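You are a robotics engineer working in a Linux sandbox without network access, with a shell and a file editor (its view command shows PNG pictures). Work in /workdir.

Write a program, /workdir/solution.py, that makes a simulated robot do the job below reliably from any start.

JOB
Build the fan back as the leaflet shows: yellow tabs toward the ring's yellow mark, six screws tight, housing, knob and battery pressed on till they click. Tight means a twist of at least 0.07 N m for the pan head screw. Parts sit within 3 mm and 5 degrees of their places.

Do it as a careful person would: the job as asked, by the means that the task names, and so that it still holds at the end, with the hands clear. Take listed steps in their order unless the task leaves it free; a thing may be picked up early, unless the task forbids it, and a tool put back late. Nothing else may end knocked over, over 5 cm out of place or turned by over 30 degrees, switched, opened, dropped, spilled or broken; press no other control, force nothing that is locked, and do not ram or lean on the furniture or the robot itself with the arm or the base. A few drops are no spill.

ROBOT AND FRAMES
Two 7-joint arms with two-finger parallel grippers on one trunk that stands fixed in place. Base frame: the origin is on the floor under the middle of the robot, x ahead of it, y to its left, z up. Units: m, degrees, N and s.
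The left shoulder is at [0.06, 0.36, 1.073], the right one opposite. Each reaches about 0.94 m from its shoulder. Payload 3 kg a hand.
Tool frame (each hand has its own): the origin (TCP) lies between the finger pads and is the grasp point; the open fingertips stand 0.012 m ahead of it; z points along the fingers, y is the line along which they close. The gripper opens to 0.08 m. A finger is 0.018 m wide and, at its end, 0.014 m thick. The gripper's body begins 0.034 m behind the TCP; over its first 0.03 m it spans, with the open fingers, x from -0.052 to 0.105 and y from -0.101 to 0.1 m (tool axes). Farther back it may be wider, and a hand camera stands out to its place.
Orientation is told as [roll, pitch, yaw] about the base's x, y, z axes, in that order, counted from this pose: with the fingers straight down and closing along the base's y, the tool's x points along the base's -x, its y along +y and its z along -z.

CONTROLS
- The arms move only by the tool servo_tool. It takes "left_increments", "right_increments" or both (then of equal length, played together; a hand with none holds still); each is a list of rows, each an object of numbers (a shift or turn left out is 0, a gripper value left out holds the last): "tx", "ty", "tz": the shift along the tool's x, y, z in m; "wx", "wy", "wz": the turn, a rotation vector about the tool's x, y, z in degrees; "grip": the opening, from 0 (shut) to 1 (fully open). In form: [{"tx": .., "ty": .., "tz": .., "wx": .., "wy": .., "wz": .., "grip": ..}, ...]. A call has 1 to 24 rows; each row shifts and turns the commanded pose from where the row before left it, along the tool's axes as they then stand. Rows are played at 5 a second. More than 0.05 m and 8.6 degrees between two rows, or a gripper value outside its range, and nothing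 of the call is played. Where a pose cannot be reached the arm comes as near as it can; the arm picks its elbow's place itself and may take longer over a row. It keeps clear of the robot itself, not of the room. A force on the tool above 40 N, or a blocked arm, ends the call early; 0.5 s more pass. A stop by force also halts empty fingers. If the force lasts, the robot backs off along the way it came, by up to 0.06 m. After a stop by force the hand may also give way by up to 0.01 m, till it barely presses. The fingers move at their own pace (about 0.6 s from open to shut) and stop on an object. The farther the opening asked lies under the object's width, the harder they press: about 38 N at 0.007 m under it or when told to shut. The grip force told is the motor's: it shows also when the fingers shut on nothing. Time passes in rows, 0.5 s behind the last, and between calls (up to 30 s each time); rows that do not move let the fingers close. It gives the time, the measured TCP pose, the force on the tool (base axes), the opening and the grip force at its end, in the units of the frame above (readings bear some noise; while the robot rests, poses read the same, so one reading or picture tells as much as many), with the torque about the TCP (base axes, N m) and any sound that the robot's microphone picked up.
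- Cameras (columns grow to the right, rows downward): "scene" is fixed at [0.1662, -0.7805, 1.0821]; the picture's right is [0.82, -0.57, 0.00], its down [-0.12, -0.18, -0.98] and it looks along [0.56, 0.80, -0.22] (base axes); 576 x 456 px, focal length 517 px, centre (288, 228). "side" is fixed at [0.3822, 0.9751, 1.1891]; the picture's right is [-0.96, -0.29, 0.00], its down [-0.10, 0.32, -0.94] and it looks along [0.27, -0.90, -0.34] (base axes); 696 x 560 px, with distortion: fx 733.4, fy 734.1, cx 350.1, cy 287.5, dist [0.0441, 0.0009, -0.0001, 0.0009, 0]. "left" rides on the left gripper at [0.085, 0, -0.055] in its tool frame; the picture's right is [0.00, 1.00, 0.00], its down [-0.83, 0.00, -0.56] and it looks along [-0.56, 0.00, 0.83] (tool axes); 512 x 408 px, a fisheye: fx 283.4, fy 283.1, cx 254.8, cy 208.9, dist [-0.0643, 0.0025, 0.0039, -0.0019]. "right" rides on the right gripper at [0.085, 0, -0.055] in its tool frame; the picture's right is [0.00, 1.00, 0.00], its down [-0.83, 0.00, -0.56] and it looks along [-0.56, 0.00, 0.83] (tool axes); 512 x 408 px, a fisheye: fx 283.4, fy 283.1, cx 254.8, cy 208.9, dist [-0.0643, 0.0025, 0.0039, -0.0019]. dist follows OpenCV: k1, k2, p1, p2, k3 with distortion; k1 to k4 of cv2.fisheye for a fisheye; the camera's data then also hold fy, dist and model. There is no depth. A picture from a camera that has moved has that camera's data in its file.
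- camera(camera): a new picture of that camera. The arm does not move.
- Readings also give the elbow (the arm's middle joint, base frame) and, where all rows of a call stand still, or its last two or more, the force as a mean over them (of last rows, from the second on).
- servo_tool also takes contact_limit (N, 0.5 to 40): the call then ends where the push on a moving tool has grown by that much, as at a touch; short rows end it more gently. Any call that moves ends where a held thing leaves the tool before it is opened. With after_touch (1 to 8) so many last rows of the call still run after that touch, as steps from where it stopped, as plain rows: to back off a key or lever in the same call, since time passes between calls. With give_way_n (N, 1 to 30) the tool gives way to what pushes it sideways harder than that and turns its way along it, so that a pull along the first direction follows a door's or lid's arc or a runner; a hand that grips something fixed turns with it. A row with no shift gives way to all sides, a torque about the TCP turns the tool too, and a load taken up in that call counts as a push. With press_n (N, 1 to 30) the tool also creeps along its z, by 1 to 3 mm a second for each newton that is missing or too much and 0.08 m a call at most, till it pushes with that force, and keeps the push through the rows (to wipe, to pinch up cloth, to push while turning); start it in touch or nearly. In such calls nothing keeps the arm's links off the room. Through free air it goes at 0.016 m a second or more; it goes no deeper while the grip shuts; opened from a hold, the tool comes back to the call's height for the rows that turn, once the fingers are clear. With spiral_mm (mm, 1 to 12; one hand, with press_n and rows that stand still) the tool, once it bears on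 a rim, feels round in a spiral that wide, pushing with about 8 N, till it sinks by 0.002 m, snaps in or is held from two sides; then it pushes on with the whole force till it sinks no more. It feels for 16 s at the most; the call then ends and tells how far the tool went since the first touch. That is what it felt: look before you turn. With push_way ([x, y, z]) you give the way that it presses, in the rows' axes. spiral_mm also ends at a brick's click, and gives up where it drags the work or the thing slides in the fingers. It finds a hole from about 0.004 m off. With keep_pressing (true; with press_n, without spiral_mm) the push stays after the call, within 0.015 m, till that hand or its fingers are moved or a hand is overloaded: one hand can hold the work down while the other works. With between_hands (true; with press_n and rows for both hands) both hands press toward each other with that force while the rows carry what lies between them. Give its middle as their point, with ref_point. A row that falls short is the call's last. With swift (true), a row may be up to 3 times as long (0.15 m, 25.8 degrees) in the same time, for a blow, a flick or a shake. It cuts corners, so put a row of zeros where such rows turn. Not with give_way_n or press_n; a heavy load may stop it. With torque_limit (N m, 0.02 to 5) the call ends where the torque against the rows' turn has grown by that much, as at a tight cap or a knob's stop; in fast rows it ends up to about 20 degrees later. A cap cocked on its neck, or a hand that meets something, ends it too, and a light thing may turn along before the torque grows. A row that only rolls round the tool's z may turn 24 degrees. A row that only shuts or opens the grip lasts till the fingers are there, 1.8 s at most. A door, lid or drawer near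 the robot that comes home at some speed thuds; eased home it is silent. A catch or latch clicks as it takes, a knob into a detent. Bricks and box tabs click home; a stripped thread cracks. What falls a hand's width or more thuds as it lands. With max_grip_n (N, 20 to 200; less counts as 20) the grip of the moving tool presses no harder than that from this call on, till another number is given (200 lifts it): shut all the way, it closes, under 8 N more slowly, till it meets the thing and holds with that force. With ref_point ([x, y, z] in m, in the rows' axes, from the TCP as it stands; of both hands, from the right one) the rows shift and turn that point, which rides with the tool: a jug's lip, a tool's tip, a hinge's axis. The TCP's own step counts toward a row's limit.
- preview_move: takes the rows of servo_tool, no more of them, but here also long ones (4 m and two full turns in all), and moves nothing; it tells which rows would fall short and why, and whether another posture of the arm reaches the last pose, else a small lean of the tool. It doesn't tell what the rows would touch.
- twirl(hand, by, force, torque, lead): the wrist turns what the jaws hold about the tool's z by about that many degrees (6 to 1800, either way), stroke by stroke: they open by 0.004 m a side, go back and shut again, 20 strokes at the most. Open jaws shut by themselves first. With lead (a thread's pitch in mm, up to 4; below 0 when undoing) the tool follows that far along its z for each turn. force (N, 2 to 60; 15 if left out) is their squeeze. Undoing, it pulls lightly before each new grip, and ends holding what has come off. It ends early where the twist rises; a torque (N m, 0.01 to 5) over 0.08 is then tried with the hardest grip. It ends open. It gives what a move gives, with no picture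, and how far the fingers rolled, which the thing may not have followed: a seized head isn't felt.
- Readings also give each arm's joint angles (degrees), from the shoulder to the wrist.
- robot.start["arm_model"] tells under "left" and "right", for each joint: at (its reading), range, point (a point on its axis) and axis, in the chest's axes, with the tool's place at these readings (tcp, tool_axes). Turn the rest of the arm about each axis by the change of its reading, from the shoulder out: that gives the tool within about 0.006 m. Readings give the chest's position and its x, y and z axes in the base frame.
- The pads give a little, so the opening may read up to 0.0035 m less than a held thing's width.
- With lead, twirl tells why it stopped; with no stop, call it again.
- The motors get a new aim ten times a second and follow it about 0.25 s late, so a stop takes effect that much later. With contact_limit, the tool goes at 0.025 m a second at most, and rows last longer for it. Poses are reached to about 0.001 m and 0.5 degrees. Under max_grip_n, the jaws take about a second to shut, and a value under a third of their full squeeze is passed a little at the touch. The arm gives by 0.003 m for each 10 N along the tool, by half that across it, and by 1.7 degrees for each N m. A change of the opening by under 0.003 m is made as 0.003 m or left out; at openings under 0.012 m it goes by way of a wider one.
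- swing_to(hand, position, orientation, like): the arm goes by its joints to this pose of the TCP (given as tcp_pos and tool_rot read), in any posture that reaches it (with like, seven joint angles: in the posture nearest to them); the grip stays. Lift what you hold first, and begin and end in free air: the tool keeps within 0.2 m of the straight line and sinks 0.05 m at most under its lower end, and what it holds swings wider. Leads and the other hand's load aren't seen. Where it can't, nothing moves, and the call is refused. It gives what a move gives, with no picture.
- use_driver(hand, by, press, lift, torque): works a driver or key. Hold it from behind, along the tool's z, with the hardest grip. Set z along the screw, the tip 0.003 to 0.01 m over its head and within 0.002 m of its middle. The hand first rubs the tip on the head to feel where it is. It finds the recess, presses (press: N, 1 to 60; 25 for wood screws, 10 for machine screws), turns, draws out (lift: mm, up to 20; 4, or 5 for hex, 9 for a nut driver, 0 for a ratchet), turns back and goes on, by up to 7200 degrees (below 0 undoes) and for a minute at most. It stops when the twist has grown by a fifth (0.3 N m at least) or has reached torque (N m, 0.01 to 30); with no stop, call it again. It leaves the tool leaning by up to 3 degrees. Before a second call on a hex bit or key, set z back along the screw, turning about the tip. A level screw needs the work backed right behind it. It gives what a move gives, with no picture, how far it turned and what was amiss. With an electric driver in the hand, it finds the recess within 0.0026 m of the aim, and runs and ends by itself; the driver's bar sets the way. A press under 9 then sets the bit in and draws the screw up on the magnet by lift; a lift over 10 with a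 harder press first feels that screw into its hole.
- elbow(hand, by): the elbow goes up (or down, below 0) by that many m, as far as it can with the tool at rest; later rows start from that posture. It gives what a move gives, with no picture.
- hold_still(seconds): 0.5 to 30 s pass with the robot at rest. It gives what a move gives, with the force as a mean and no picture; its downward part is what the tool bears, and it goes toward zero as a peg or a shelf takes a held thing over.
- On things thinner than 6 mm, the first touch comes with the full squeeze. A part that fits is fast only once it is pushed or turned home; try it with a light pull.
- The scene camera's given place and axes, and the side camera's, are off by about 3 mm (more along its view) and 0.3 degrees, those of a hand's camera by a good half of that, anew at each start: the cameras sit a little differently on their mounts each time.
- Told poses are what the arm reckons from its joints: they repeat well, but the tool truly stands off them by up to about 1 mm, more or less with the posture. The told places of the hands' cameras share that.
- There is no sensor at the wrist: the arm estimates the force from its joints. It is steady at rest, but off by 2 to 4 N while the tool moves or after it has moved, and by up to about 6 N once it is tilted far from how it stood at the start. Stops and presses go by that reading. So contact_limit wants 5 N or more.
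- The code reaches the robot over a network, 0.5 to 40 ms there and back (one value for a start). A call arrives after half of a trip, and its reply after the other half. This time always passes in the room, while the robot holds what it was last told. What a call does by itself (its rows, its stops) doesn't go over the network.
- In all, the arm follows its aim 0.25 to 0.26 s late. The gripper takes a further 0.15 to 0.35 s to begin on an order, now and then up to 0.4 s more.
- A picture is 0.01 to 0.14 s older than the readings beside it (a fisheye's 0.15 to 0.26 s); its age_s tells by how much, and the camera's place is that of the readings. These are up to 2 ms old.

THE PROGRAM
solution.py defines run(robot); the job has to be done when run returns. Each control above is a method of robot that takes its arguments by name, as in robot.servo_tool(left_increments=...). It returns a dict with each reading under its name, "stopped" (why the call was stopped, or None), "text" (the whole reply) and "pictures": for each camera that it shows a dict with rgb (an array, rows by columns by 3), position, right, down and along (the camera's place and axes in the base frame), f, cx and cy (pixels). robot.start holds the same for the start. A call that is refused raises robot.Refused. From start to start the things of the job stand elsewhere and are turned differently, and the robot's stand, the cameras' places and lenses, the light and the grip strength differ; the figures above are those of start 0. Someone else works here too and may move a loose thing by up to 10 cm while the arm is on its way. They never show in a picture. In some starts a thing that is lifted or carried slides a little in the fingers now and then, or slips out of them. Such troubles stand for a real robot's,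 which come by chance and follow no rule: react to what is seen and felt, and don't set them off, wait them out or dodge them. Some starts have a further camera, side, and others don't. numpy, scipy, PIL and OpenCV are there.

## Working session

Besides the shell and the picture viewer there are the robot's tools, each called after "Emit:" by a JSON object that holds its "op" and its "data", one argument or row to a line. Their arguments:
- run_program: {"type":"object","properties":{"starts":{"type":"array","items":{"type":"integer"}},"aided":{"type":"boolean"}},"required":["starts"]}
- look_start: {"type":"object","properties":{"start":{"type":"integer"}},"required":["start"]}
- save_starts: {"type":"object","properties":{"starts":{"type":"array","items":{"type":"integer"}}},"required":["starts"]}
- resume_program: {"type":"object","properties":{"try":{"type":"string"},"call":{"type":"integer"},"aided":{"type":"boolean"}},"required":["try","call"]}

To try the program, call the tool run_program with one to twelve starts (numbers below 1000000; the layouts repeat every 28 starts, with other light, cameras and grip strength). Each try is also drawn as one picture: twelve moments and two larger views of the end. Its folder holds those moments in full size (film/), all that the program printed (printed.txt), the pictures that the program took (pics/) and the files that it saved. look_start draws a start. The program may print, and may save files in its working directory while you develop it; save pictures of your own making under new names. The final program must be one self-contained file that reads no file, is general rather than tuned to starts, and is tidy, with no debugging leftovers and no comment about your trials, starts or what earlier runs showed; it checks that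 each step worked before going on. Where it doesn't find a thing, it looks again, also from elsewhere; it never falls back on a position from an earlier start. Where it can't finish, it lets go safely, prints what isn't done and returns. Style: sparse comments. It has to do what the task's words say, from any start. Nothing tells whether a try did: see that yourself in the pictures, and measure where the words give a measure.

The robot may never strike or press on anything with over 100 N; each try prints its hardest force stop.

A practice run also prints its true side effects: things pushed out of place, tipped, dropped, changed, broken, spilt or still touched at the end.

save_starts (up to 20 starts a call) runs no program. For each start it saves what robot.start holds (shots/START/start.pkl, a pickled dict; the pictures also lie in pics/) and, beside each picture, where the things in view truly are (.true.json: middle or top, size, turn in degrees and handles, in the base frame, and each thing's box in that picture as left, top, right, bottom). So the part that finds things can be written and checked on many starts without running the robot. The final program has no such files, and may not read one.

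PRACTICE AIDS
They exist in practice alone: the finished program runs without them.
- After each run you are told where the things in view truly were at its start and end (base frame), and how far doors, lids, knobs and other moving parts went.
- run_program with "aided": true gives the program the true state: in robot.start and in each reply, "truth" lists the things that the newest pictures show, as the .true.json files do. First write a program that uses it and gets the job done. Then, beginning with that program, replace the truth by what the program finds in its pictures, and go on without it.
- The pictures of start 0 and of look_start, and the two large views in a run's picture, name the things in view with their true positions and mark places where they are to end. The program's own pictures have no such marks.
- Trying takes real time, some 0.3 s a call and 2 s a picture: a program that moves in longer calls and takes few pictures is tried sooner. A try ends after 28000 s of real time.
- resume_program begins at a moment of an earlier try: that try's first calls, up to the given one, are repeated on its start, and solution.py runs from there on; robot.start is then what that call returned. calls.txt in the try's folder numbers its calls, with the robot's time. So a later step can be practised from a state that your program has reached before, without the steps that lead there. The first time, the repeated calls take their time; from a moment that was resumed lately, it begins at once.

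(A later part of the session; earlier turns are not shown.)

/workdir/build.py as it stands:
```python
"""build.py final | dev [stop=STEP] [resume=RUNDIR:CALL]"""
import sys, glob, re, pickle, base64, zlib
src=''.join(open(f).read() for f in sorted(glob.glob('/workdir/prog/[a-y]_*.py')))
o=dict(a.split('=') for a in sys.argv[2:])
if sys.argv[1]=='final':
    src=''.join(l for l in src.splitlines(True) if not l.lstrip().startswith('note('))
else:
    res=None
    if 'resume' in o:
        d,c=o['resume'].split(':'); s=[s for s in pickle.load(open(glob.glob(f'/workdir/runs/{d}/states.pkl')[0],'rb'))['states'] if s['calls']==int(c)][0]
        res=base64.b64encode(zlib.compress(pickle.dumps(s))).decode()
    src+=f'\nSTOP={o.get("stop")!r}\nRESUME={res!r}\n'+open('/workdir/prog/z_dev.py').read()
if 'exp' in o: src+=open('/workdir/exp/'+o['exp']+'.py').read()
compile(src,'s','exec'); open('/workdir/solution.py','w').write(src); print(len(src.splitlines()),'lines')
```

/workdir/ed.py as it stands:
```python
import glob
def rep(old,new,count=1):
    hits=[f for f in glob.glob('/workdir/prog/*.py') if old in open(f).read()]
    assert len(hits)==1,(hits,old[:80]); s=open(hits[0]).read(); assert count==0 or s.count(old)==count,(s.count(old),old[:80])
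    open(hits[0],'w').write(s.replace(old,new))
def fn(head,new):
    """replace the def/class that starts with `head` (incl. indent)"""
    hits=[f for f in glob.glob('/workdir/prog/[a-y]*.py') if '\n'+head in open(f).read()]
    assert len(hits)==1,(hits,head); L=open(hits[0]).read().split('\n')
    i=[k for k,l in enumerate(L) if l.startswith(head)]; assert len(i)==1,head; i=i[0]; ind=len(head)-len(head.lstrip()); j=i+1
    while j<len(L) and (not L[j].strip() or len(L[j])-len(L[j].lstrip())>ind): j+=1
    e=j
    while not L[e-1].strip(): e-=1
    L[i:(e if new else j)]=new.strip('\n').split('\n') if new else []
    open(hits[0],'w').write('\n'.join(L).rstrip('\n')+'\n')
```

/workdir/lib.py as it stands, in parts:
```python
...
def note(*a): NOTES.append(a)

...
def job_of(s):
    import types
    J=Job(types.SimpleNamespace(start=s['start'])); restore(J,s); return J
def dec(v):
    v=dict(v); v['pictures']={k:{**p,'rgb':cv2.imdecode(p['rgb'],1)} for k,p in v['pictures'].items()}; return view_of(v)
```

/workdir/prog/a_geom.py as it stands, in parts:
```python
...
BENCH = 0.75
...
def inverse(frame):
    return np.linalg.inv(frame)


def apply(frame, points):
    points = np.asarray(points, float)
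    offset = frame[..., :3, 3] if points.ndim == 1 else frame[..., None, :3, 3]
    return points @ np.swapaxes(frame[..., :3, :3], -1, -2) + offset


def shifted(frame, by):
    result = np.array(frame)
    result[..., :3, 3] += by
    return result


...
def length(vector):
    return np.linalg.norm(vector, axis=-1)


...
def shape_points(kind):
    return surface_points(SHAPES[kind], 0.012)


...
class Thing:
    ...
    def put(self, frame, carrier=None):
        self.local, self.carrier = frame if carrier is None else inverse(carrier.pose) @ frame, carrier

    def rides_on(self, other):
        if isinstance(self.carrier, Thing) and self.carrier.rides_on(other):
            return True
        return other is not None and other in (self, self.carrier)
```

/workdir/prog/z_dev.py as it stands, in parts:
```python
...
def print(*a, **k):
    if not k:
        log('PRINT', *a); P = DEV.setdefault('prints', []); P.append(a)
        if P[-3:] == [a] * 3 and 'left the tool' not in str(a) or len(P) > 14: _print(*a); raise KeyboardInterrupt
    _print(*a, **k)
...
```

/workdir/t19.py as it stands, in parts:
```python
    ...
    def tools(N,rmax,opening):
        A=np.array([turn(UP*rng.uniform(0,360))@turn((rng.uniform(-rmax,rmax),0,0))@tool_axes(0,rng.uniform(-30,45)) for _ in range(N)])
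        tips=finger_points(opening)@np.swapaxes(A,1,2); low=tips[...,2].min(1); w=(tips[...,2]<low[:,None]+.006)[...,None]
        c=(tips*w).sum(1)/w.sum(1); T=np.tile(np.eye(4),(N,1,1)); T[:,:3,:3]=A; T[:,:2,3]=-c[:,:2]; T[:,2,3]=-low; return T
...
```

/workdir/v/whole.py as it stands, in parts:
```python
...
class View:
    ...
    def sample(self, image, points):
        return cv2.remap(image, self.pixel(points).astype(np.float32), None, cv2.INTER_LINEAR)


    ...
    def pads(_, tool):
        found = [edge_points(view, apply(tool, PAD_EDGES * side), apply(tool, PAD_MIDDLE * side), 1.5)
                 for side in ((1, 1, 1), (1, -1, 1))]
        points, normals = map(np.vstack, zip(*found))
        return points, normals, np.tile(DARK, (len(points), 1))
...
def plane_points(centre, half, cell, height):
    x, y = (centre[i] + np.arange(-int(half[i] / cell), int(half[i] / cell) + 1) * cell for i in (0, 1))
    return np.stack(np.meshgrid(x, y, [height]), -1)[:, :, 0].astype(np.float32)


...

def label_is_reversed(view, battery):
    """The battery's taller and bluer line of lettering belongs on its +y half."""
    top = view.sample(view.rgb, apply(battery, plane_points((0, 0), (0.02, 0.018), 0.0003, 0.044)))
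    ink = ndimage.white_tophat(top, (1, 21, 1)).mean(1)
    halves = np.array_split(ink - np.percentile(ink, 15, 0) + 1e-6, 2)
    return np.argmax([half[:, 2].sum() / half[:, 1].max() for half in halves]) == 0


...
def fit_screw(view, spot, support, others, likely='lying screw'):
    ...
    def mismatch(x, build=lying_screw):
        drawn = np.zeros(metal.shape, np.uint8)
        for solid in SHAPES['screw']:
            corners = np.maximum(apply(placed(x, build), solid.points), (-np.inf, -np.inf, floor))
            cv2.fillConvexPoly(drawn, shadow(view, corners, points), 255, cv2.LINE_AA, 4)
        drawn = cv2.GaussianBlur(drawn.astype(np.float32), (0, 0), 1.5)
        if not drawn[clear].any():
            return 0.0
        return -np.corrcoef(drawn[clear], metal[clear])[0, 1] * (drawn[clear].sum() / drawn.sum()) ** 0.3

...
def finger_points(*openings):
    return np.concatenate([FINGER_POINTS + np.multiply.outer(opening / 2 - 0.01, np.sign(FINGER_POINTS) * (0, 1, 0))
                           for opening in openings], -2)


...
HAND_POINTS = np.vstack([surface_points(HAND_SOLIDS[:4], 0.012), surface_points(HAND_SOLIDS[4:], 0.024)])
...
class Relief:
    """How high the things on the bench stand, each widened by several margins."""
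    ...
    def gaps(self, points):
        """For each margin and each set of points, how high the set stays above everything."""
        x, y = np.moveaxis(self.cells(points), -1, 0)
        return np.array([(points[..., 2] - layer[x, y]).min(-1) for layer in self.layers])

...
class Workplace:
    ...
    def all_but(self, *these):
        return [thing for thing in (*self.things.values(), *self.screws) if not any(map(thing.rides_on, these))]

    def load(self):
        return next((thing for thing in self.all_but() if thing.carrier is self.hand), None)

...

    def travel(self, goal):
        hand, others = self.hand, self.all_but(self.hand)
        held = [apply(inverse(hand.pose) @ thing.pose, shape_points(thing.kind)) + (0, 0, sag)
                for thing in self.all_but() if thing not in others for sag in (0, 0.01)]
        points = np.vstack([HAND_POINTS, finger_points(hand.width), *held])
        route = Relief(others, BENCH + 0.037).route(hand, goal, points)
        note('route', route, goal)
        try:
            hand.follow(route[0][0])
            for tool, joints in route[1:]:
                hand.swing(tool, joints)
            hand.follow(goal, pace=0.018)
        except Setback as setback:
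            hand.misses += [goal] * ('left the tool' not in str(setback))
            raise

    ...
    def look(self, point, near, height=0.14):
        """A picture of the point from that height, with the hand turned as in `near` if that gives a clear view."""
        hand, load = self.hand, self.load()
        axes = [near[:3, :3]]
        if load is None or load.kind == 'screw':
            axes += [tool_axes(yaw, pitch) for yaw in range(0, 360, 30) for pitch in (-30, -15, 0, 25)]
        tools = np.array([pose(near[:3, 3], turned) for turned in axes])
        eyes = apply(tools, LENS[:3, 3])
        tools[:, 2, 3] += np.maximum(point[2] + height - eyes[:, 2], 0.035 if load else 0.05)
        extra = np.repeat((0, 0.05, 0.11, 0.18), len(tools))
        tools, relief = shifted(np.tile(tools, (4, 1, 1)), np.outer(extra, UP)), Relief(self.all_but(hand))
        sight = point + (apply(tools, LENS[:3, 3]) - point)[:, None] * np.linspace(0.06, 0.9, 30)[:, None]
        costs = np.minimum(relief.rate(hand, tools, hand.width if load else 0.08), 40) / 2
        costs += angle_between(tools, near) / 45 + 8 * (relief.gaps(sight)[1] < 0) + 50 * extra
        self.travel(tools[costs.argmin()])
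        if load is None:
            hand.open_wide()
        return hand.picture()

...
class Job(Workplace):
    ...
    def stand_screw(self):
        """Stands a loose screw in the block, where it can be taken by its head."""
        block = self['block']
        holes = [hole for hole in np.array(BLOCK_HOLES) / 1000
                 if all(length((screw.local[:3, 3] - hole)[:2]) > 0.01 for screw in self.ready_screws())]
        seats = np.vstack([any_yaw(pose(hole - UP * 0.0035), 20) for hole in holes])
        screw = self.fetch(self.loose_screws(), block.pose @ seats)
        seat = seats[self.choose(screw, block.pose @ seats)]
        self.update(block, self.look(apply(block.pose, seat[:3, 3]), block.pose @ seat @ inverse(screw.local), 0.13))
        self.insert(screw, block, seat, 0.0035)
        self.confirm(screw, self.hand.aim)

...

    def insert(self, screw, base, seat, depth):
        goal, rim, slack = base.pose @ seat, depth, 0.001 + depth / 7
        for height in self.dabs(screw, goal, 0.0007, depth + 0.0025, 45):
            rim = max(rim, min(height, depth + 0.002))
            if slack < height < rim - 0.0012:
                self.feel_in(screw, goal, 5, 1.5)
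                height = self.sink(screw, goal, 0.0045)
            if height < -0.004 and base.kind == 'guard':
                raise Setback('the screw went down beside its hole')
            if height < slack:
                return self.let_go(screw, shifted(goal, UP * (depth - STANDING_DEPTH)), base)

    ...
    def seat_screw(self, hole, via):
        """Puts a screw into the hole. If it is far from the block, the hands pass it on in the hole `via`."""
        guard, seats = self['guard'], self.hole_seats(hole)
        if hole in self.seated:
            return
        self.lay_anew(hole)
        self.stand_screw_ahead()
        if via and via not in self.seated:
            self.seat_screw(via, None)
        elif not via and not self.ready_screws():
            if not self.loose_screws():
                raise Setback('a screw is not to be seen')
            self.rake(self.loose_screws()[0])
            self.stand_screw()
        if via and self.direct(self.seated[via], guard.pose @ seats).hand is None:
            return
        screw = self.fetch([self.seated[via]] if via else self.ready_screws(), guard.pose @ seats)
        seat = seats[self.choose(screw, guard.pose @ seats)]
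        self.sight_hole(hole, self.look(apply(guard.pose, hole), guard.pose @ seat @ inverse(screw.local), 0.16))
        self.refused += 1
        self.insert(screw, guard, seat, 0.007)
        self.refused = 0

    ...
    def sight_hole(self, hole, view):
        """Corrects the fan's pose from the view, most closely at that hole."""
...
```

```bash
cd /workdir && sed -n '125,260p' prog/d_plan.py
```

```text
def any_yaw(frame, step=15):
    return np.array([swivelled(frame, frame[:3, 3], UP * yaw) for yaw in range(0, 360, step)])


def finger_points(*openings):
    return np.concatenate([FINGER_POINTS + np.multiply.outer(opening / 2 - 0.01, np.sign(FINGER_POINTS) * (0, 1, 0))
                           for opening in openings], -2)


FINGER_POINTS = surface_points(finger_solids(0.02), 0.006)
HAND_POINTS = np.vstack([surface_points(HAND_SOLIDS[:4], 0.012), surface_points(HAND_SOLIDS[4:], 0.024)])
HAND_PROFILE = np.array([(-57, 0, -37), (-9.5, 0, 13), (9.5, 0, 13), (117, 0, -42)]) / 1000
PITCHED_TOOLS = np.array([pose(axes=tool_axes(0, pitch)) for pitch in range(-46, 57, 2)])


class Relief:
    """How high the things on the bench stand, each widened by several margins."""
    CELL, CORNER, SIZE = 0.0015, np.array([0.0, -0.85]), np.array([900, 1150])
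    MARGINS = (0.0015, 0.0045, 0.009, 0.018)
    LIFTS = (0, 0.015, 0.032, 0.055, 0.085, 0.12, 0.17, 0.23, 0.3)

    def __init__(self, things, floor=BENCH):
        heights = np.full(self.SIZE, floor, np.float32)
        for thing in things:
            frame = thing.pose
            for solid in thing.solids:
                corners = apply(frame, solid.points)
                cells = self.cells(corners)
                low, high = cells.min(0), cells.max(0) + 1
                x, y = (self.CORNER[i] + np.arange(low[i], high[i]) * self.CELL for i in (0, 1))
                top = np.full(high - low, corners[:, 2].max())
                for a, b, c, d in solid.planes @ inverse(frame):
                    if c > 0.1:
                        top = np.minimum(top, -(a * x[:, None] + b * y + d) / c)
                inside = cv2.fillConvexPoly(np.zeros(top.shape, np.uint8), cv2.convexHull((cells - low)[:, ::-1]), 1)
                patch = heights[low[0]:high[0], low[1]:high[1]]
                patch[:] = np.maximum(patch, top * inside)
        self.layers = [cv2.dilate(heights, cv2.getStructuringElement(
            cv2.MORPH_ELLIPSE, (2 * round(margin / self.CELL) + 1,) * 2)) for margin in self.MARGINS]

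    def cells(self, points):
        return np.clip((points[..., :2] - self.CORNER) / self.CELL + 0.5, 0, self.SIZE - 1).astype(np.int32)

    def gaps(self, points):
        """For each margin and each set of points, how high the set stays above everything."""
        x, y = np.moveaxis(self.cells(points), -1, 0)
        return np.array([(points[..., 2] - layer[x, y]).min(-1) for layer in self.layers])

    def rate(self, hand, tools, *openings):
        """What it costs to bring the hand down to each of the poses; infinite where it can't be done."""
        chain, costs = hand.chain, np.full(len(tools), np.inf)
        live = np.flatnonzero((length(tools[:, :2, 3] - chain.shoulder[:2]) < 0.94) & (tools[:, 2, 2] < -0.55))
        live = live[self.gaps(apply(tools[live], HAND_POINTS[::11]))[0] > 0.002]
        fingers = finger_points(*(np.resize(opening, len(tools))[live] for opening in openings))
        fingers = self.gaps(apply(tools[live], fingers)) < -0.0005
        costs[live], live = (0, 1.0, 0.4, 0.1) @ fingers + np.where(fingers[0], np.inf, 0), live[~fingers[0]]
        body = self.gaps(apply(tools[live], HAND_POINTS)) < np.array([[0.002], [0.003], [0.0045], [0.006]])
        costs[live] += (0, 1.5, 0.6, 0.25) @ body + np.where(body[0], np.inf, 0)
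        live = live[~body[0]]
        if len(live):
            (joints, reached), (raised, leaves) = (chain.solve(shifted(tools[live], UP * lift)) for lift in (0, 0.06))
            reached &= leaves & (self.gaps(chain.underside(joints))[3] > 0.01)
            costs[live] += np.where(reached, (chain.strain(joints) + chain.strain(raised)) / 2, np.inf)
        for miss in hand.misses:
            costs += 2 * ((length((tools - miss)[:, :2, 3]) < 0.015) & (angle_between(tools, miss) < 20))
        wrists = apply(tools, (0, 0, -0.25))[:, :2]
        room = np.minimum(wrists[:, 0] - 0.1, length(wrists - chain.shoulder[:2] * (1, -1)) - 0.22)
        costs += np.where(room > 0, 30 * np.maximum(0.09 - room, 0), np.inf)
        return costs + 12 * np.maximum(np.abs(tools[:, 1, 3] - chain.shoulder[1]) - 0.6, 0)

    def rate_grasps(self, hand, frames, choices, placing=False):
        """Costs of taking a thing from each frame (rows), or of leaving it there, by each grasp (columns)."""
        keys = [(*grasp.after.flat, release_of(grasp)) if placing else (*grasp.before.flat, grasp.opening)
                for grasp in choices]
        keys, columns = np.unique(keys, axis=0, return_inverse=True)
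        tools = frames[:, None] @ keys[:, :16].reshape(-1, 4, 4)
        return self.rate(hand, tools.reshape(-1, 4, 4), keys[:, 16]).reshape(len(frames), -1)[:, columns.ravel()]

    def misfit(self, hand, tools, *openings):
        """How badly the hand would run into things in each of the poses; infinite where they are out of reach."""
        points = np.concatenate([apply(tools, finger_points(*openings))[:, ::2], apply(tools, HAND_POINTS[::2])], 1)
        x, y = np.moveaxis(self.cells(points), -1, 0)
        depths = np.clip(self.layers[0][x, y] - points[..., 2], 0, 0.01)
        return np.where(hand.chain.solve(tools)[1], depths.sum(1) * 100, np.inf)

    def passable(self, chain, first, last, points, margin):
        """Whether the arm, with those points of the tool, can swing from one posture to the other."""
        joints = np.linspace(first, last, int(np.abs(last - first).max() / 3) + 3)
        tools = chain.forward(joints)[0]
        places = tools[:, :3, 3]
        return (length(places - np.linspace(places[0], places[-1], len(places))).max() < 0.17
                and places[:, 2].min() > places[[0, -1], 2].min() - 0.04
                and self.gaps(apply(tools, points))[margin].min() > 0.012
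                and self.gaps(chain.underside(joints))[3].min() > 0.01)

    def route(self, hand, goal, points):
        """Poses, each with its posture, that lead from above where the hand is to above the goal."""
        chain, ends = hand.chain, []
        postures = hand.reading('joint angles'), chain.solve(goal[None])[0][0]
        for tool, near in zip((hand.aim, goal), postures):
            tools = np.array([shifted(tool, UP * lift) for lift in self.LIFTS])
            joints, reached = chain.solve(tools, 0, near)
            ends.append(list(zip(tools, joints))[:1 + np.argmin([*reached[1:], False])])
        raised = np.array([(q[0], 0, 0, 100, 0, 80, q[6]) for q in (postures[0], np.mean(postures, 0), postures[1])])
        raised = list(zip(chain.forward(raised)[0], raised))
        pairs = sorted(product(*ends), key=lambda pair: pair[0][0][2, 3] + pair[1][0][2, 3])
        routes = [[first, *via, last] for via in ([], raised[1:2], raised) for first, last in pairs]
        aside = np.random.default_rng(0).normal(np.mean(postures, 0), 14, (400, 7)).clip(*chain.limits.T)
        routes += [[ends[0][-1], via, ends[1][-1]] for via in zip(chain.forward(aside)[0], aside)]
        for margin, route in product((3, 1), routes) if self.gaps(apply(goal, points))[0] > -0.003 else ():
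            if all(self.passable(chain, a, b, points, margin) for (_, a), (_, b) in pairwise(route)):
                return route
        raise NoRoom(f'there is no way for the {hand.side} arm')


def release_of(grasp):
    return min(grasp.opening, grasp.widths[1] + 0.009)
```

```bash
cd /workdir && export OMP_NUM_THREADS=1 OPENBLAS_NUM_THREADS=1 && python3 - <<'E'
from ed import *
rep('''def label_is_reversed(view, battery):''','''def hole_offset(view, mouth):
    """How far from that point the view shows the dark disc of a screw hole; None if it shows none."""
    cell = 0.0002
    disc = np.clip((length(plane_points((0, 0), (0.0042, 0.0042), cell, 0)) - 0.00265) / (2 * cell), -1, 1)
    blue = view.sample(view.rgb[..., 2], plane_points(mouth, (0.012, 0.012), cell, mouth[2]))
    match = cv2.matchTemplate(blue, disc.astype(np.float32), cv2.TM_CCOEFF_NORMED)
    _, best, _, place = cv2.minMaxLoc(match)
    return np.append(np.subtract(place, len(match) // 2) * cell, 0) if best > 0.75 else None


def label_is_reversed(view, battery):''')
rep('''        if not drawn[clear].any():
            return 0.0
''','''        if not drawn[clear].any() or not np.ptp(metal[clear]):
            return 0.0
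''')
rep('''        self.sight_hole(hole, self.look(apply(guard.pose, hole), guard.pose @ seat @ inverse(screw.local), 0.16))
        self.refused += 1
        self.insert(screw, guard, seat, 0.007)
''','''        view = self.look(apply(guard.pose, hole), guard.pose @ seat @ inverse(screw.local), 0.16)
        self.sight_hole(hole, view)
        if (offset := hole_offset(view, apply(guard.pose, hole))) is not None:
            guard.put(shifted(guard.pose, offset * (length(offset) > 0.0007)), guard.carrier)
        note('disc', None if offset is None else (offset[:2] * 1000).round(1))
        self.refused += 1
        self.insert(screw, guard, seat, 0.007, min(8 + 6 * self.refused, 26))
''')
rep('''    def insert(self, screw, base, seat, depth):
''','''    def insert(self, screw, base, seat, depth, tries):
        """Lowers a screw into a hole. The tries are few, since each miss tilts it further between the pads."""
''')
rep("depth + 0.0025, 45):","depth + 0.0025, tries):")
rep("self.insert(screw, block, seat, 0.0035)","self.insert(screw, block, seat, 0.0035, 26)")
rep('''    def travel(self, goal):
        hand, others = self.hand, self.all_but(self.hand)
        held = [apply(inverse(hand.pose) @ thing.pose, shape_points(thing.kind)) + (0, 0, sag)
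                for thing in self.all_but() if thing not in others for sag in (0, 0.01)]
        points = np.vstack([HAND_POINTS, finger_points(hand.width), *held])
        route = Relief(others, BENCH + 0.037).route(hand, goal, points)
''','''    def bulk(self):
        """Points of the hand and of what it carries, in the tool's frame."""
        held = [apply(inverse(self.hand.pose) @ thing.pose, shape_points(thing.kind)) + (0, 0, sag)
                for thing in self.all_but() if thing.rides_on(self.hand) for sag in (0, 0.01)]
        return np.vstack([HAND_POINTS, finger_points(self.hand.width), *held])

    def travel(self, goal):
        hand = self.hand
        route = Relief(self.all_but(hand), BENCH + 0.037).route(hand, goal, self.bulk())
''')
rep('''        self.travel(tools[costs.argmin()])
        if load is None:''','''        if load is self['driver']:
            costs += 30 * (relief.gaps(apply(tools, self.bulk()))[2] < 0.005)
        self.travel(tools[costs.argmin()])
        if load is None:''')
E
sed -n '/^class Thing/,$p' prog/a_geom.py; cat > t74.py <<'E'
from lib import *
C=pickle.load(open('v/holes.pkl','rb'))
n=0
for c in C[::9]+[c for c in C if c['run'] in('054_start316','053_start280')]:
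    J=job_of(c['ev'][-1]); v=dec(c['view']); hole=eval(c['step'].split('seat_screw')[1])[0]
    o=hole_offset(v,apply(J['guard'].pose,hole)); f=hole_offset(v,apply(J['guard'].pose,np.add(hole,(.02,.0,0))))
    print(None if o is None else (o[:2]*1000).round(1),'F!' if f is not None else '',end=' ')
E
python3 t74.py
```

```text
class Thing:
    """Something on the bench. With a carrier (a hand or another thing), `local` is its pose in that."""

    def __init__(self, kind, local=NOWHERE, solids=None):
        self.kind, self.local, self.carrier = kind, local, None
        self.solids = SHAPES[kind] if solids is None else solids

    @property
    def pose(self):
        return self.local if self.carrier is None else self.carrier.pose @ self.local

    @property
    def place(self):
        return self.pose[:3, 3]

    @property
    def attitude(self):
        return attitude(self.kind, self.pose)

    @property
    def fallen(self):
        return self.kind in PARTS and self.attitude != self.kind

    @property
    def lost(self):
        return self.local is NOWHERE

    def put(self, frame, carrier=None):
        self.local, self.carrier = frame if carrier is None else inverse(carrier.pose) @ frame, carrier

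    def rides_on(self, other):
        if isinstance(self.carrier, Thing) and self.carrier.rides_on(other):
            return True
        return other is not None and other in (self, self.carrier)
[-0.6  0.6]  [-0.2  1.4]  [0.4 0.6]  None  [0.4 0. ]  [ 0.8 -0.8]  [-0.8  1.2]  [-0.2 -0.6]  [ 0.8 -0.6]  [0.8 0.8]  [-0.2  0.2]  [0.4 0.2]  [0.8 0. ]  None  [0.4 0.2]  [-0.4 -1.2]  [ 1.  -1.2]  [ 1.2 -0.4]  [0.4 0.2]  [-1.2  1.8]  [ 0.8 -0.6]  [-0.8 -1. ]  [0.2 0.2]  [-0.4 -0.6]  [0.4 0.2]  [0.2 1. ]  [0.4 0.4]  [0.  0.4]  [-1.6  1.6]  [0.  1.2]  [0.2 0.2]  [0.4 0.2]  [ 0.2 -0.6]  [3.  4.4]  [-0.4  1.8]  [0.2 0. ]  [ 0.4 -0.2]  [-1.   1.2]  [ 0.2 -0.2]  [ 0.8 -0.4]  [0.4 0.8]  [-0.8  1.2]  [ 0.2 -0.2]  [1.  0.2]  [-0.2  0.2]  [0.4 0.2]  [-1.   1.2]  [-0.2  0.4]  [0. 0.]  [-0.4  0.6]  [0.2 0. ]  [ 0.4 -0.2]  [3.  4.4]  [0. 0.]  [-0.6  1.4]  [0.8 0.4]  [-0.2  0.2]  [-0.2  0. ]  [ 3.6 -1.8]  [1.2 1. ]  [ 0.  -1.4]  [ 0.2 -0.6]  [0.2 1. ]  [0. 1.]  
```

```bash
cd /workdir && python3 build.py final && python3 lint.py; python3 build.py dev
```

```text
2263 lines
unused in module {'LIFTS', 'SIZE', 'MARGINS', 'CELL', 'CORNER', 'GIVE'}
unused def __getitem__
undefined set()
long Counter()
2391 lines
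```

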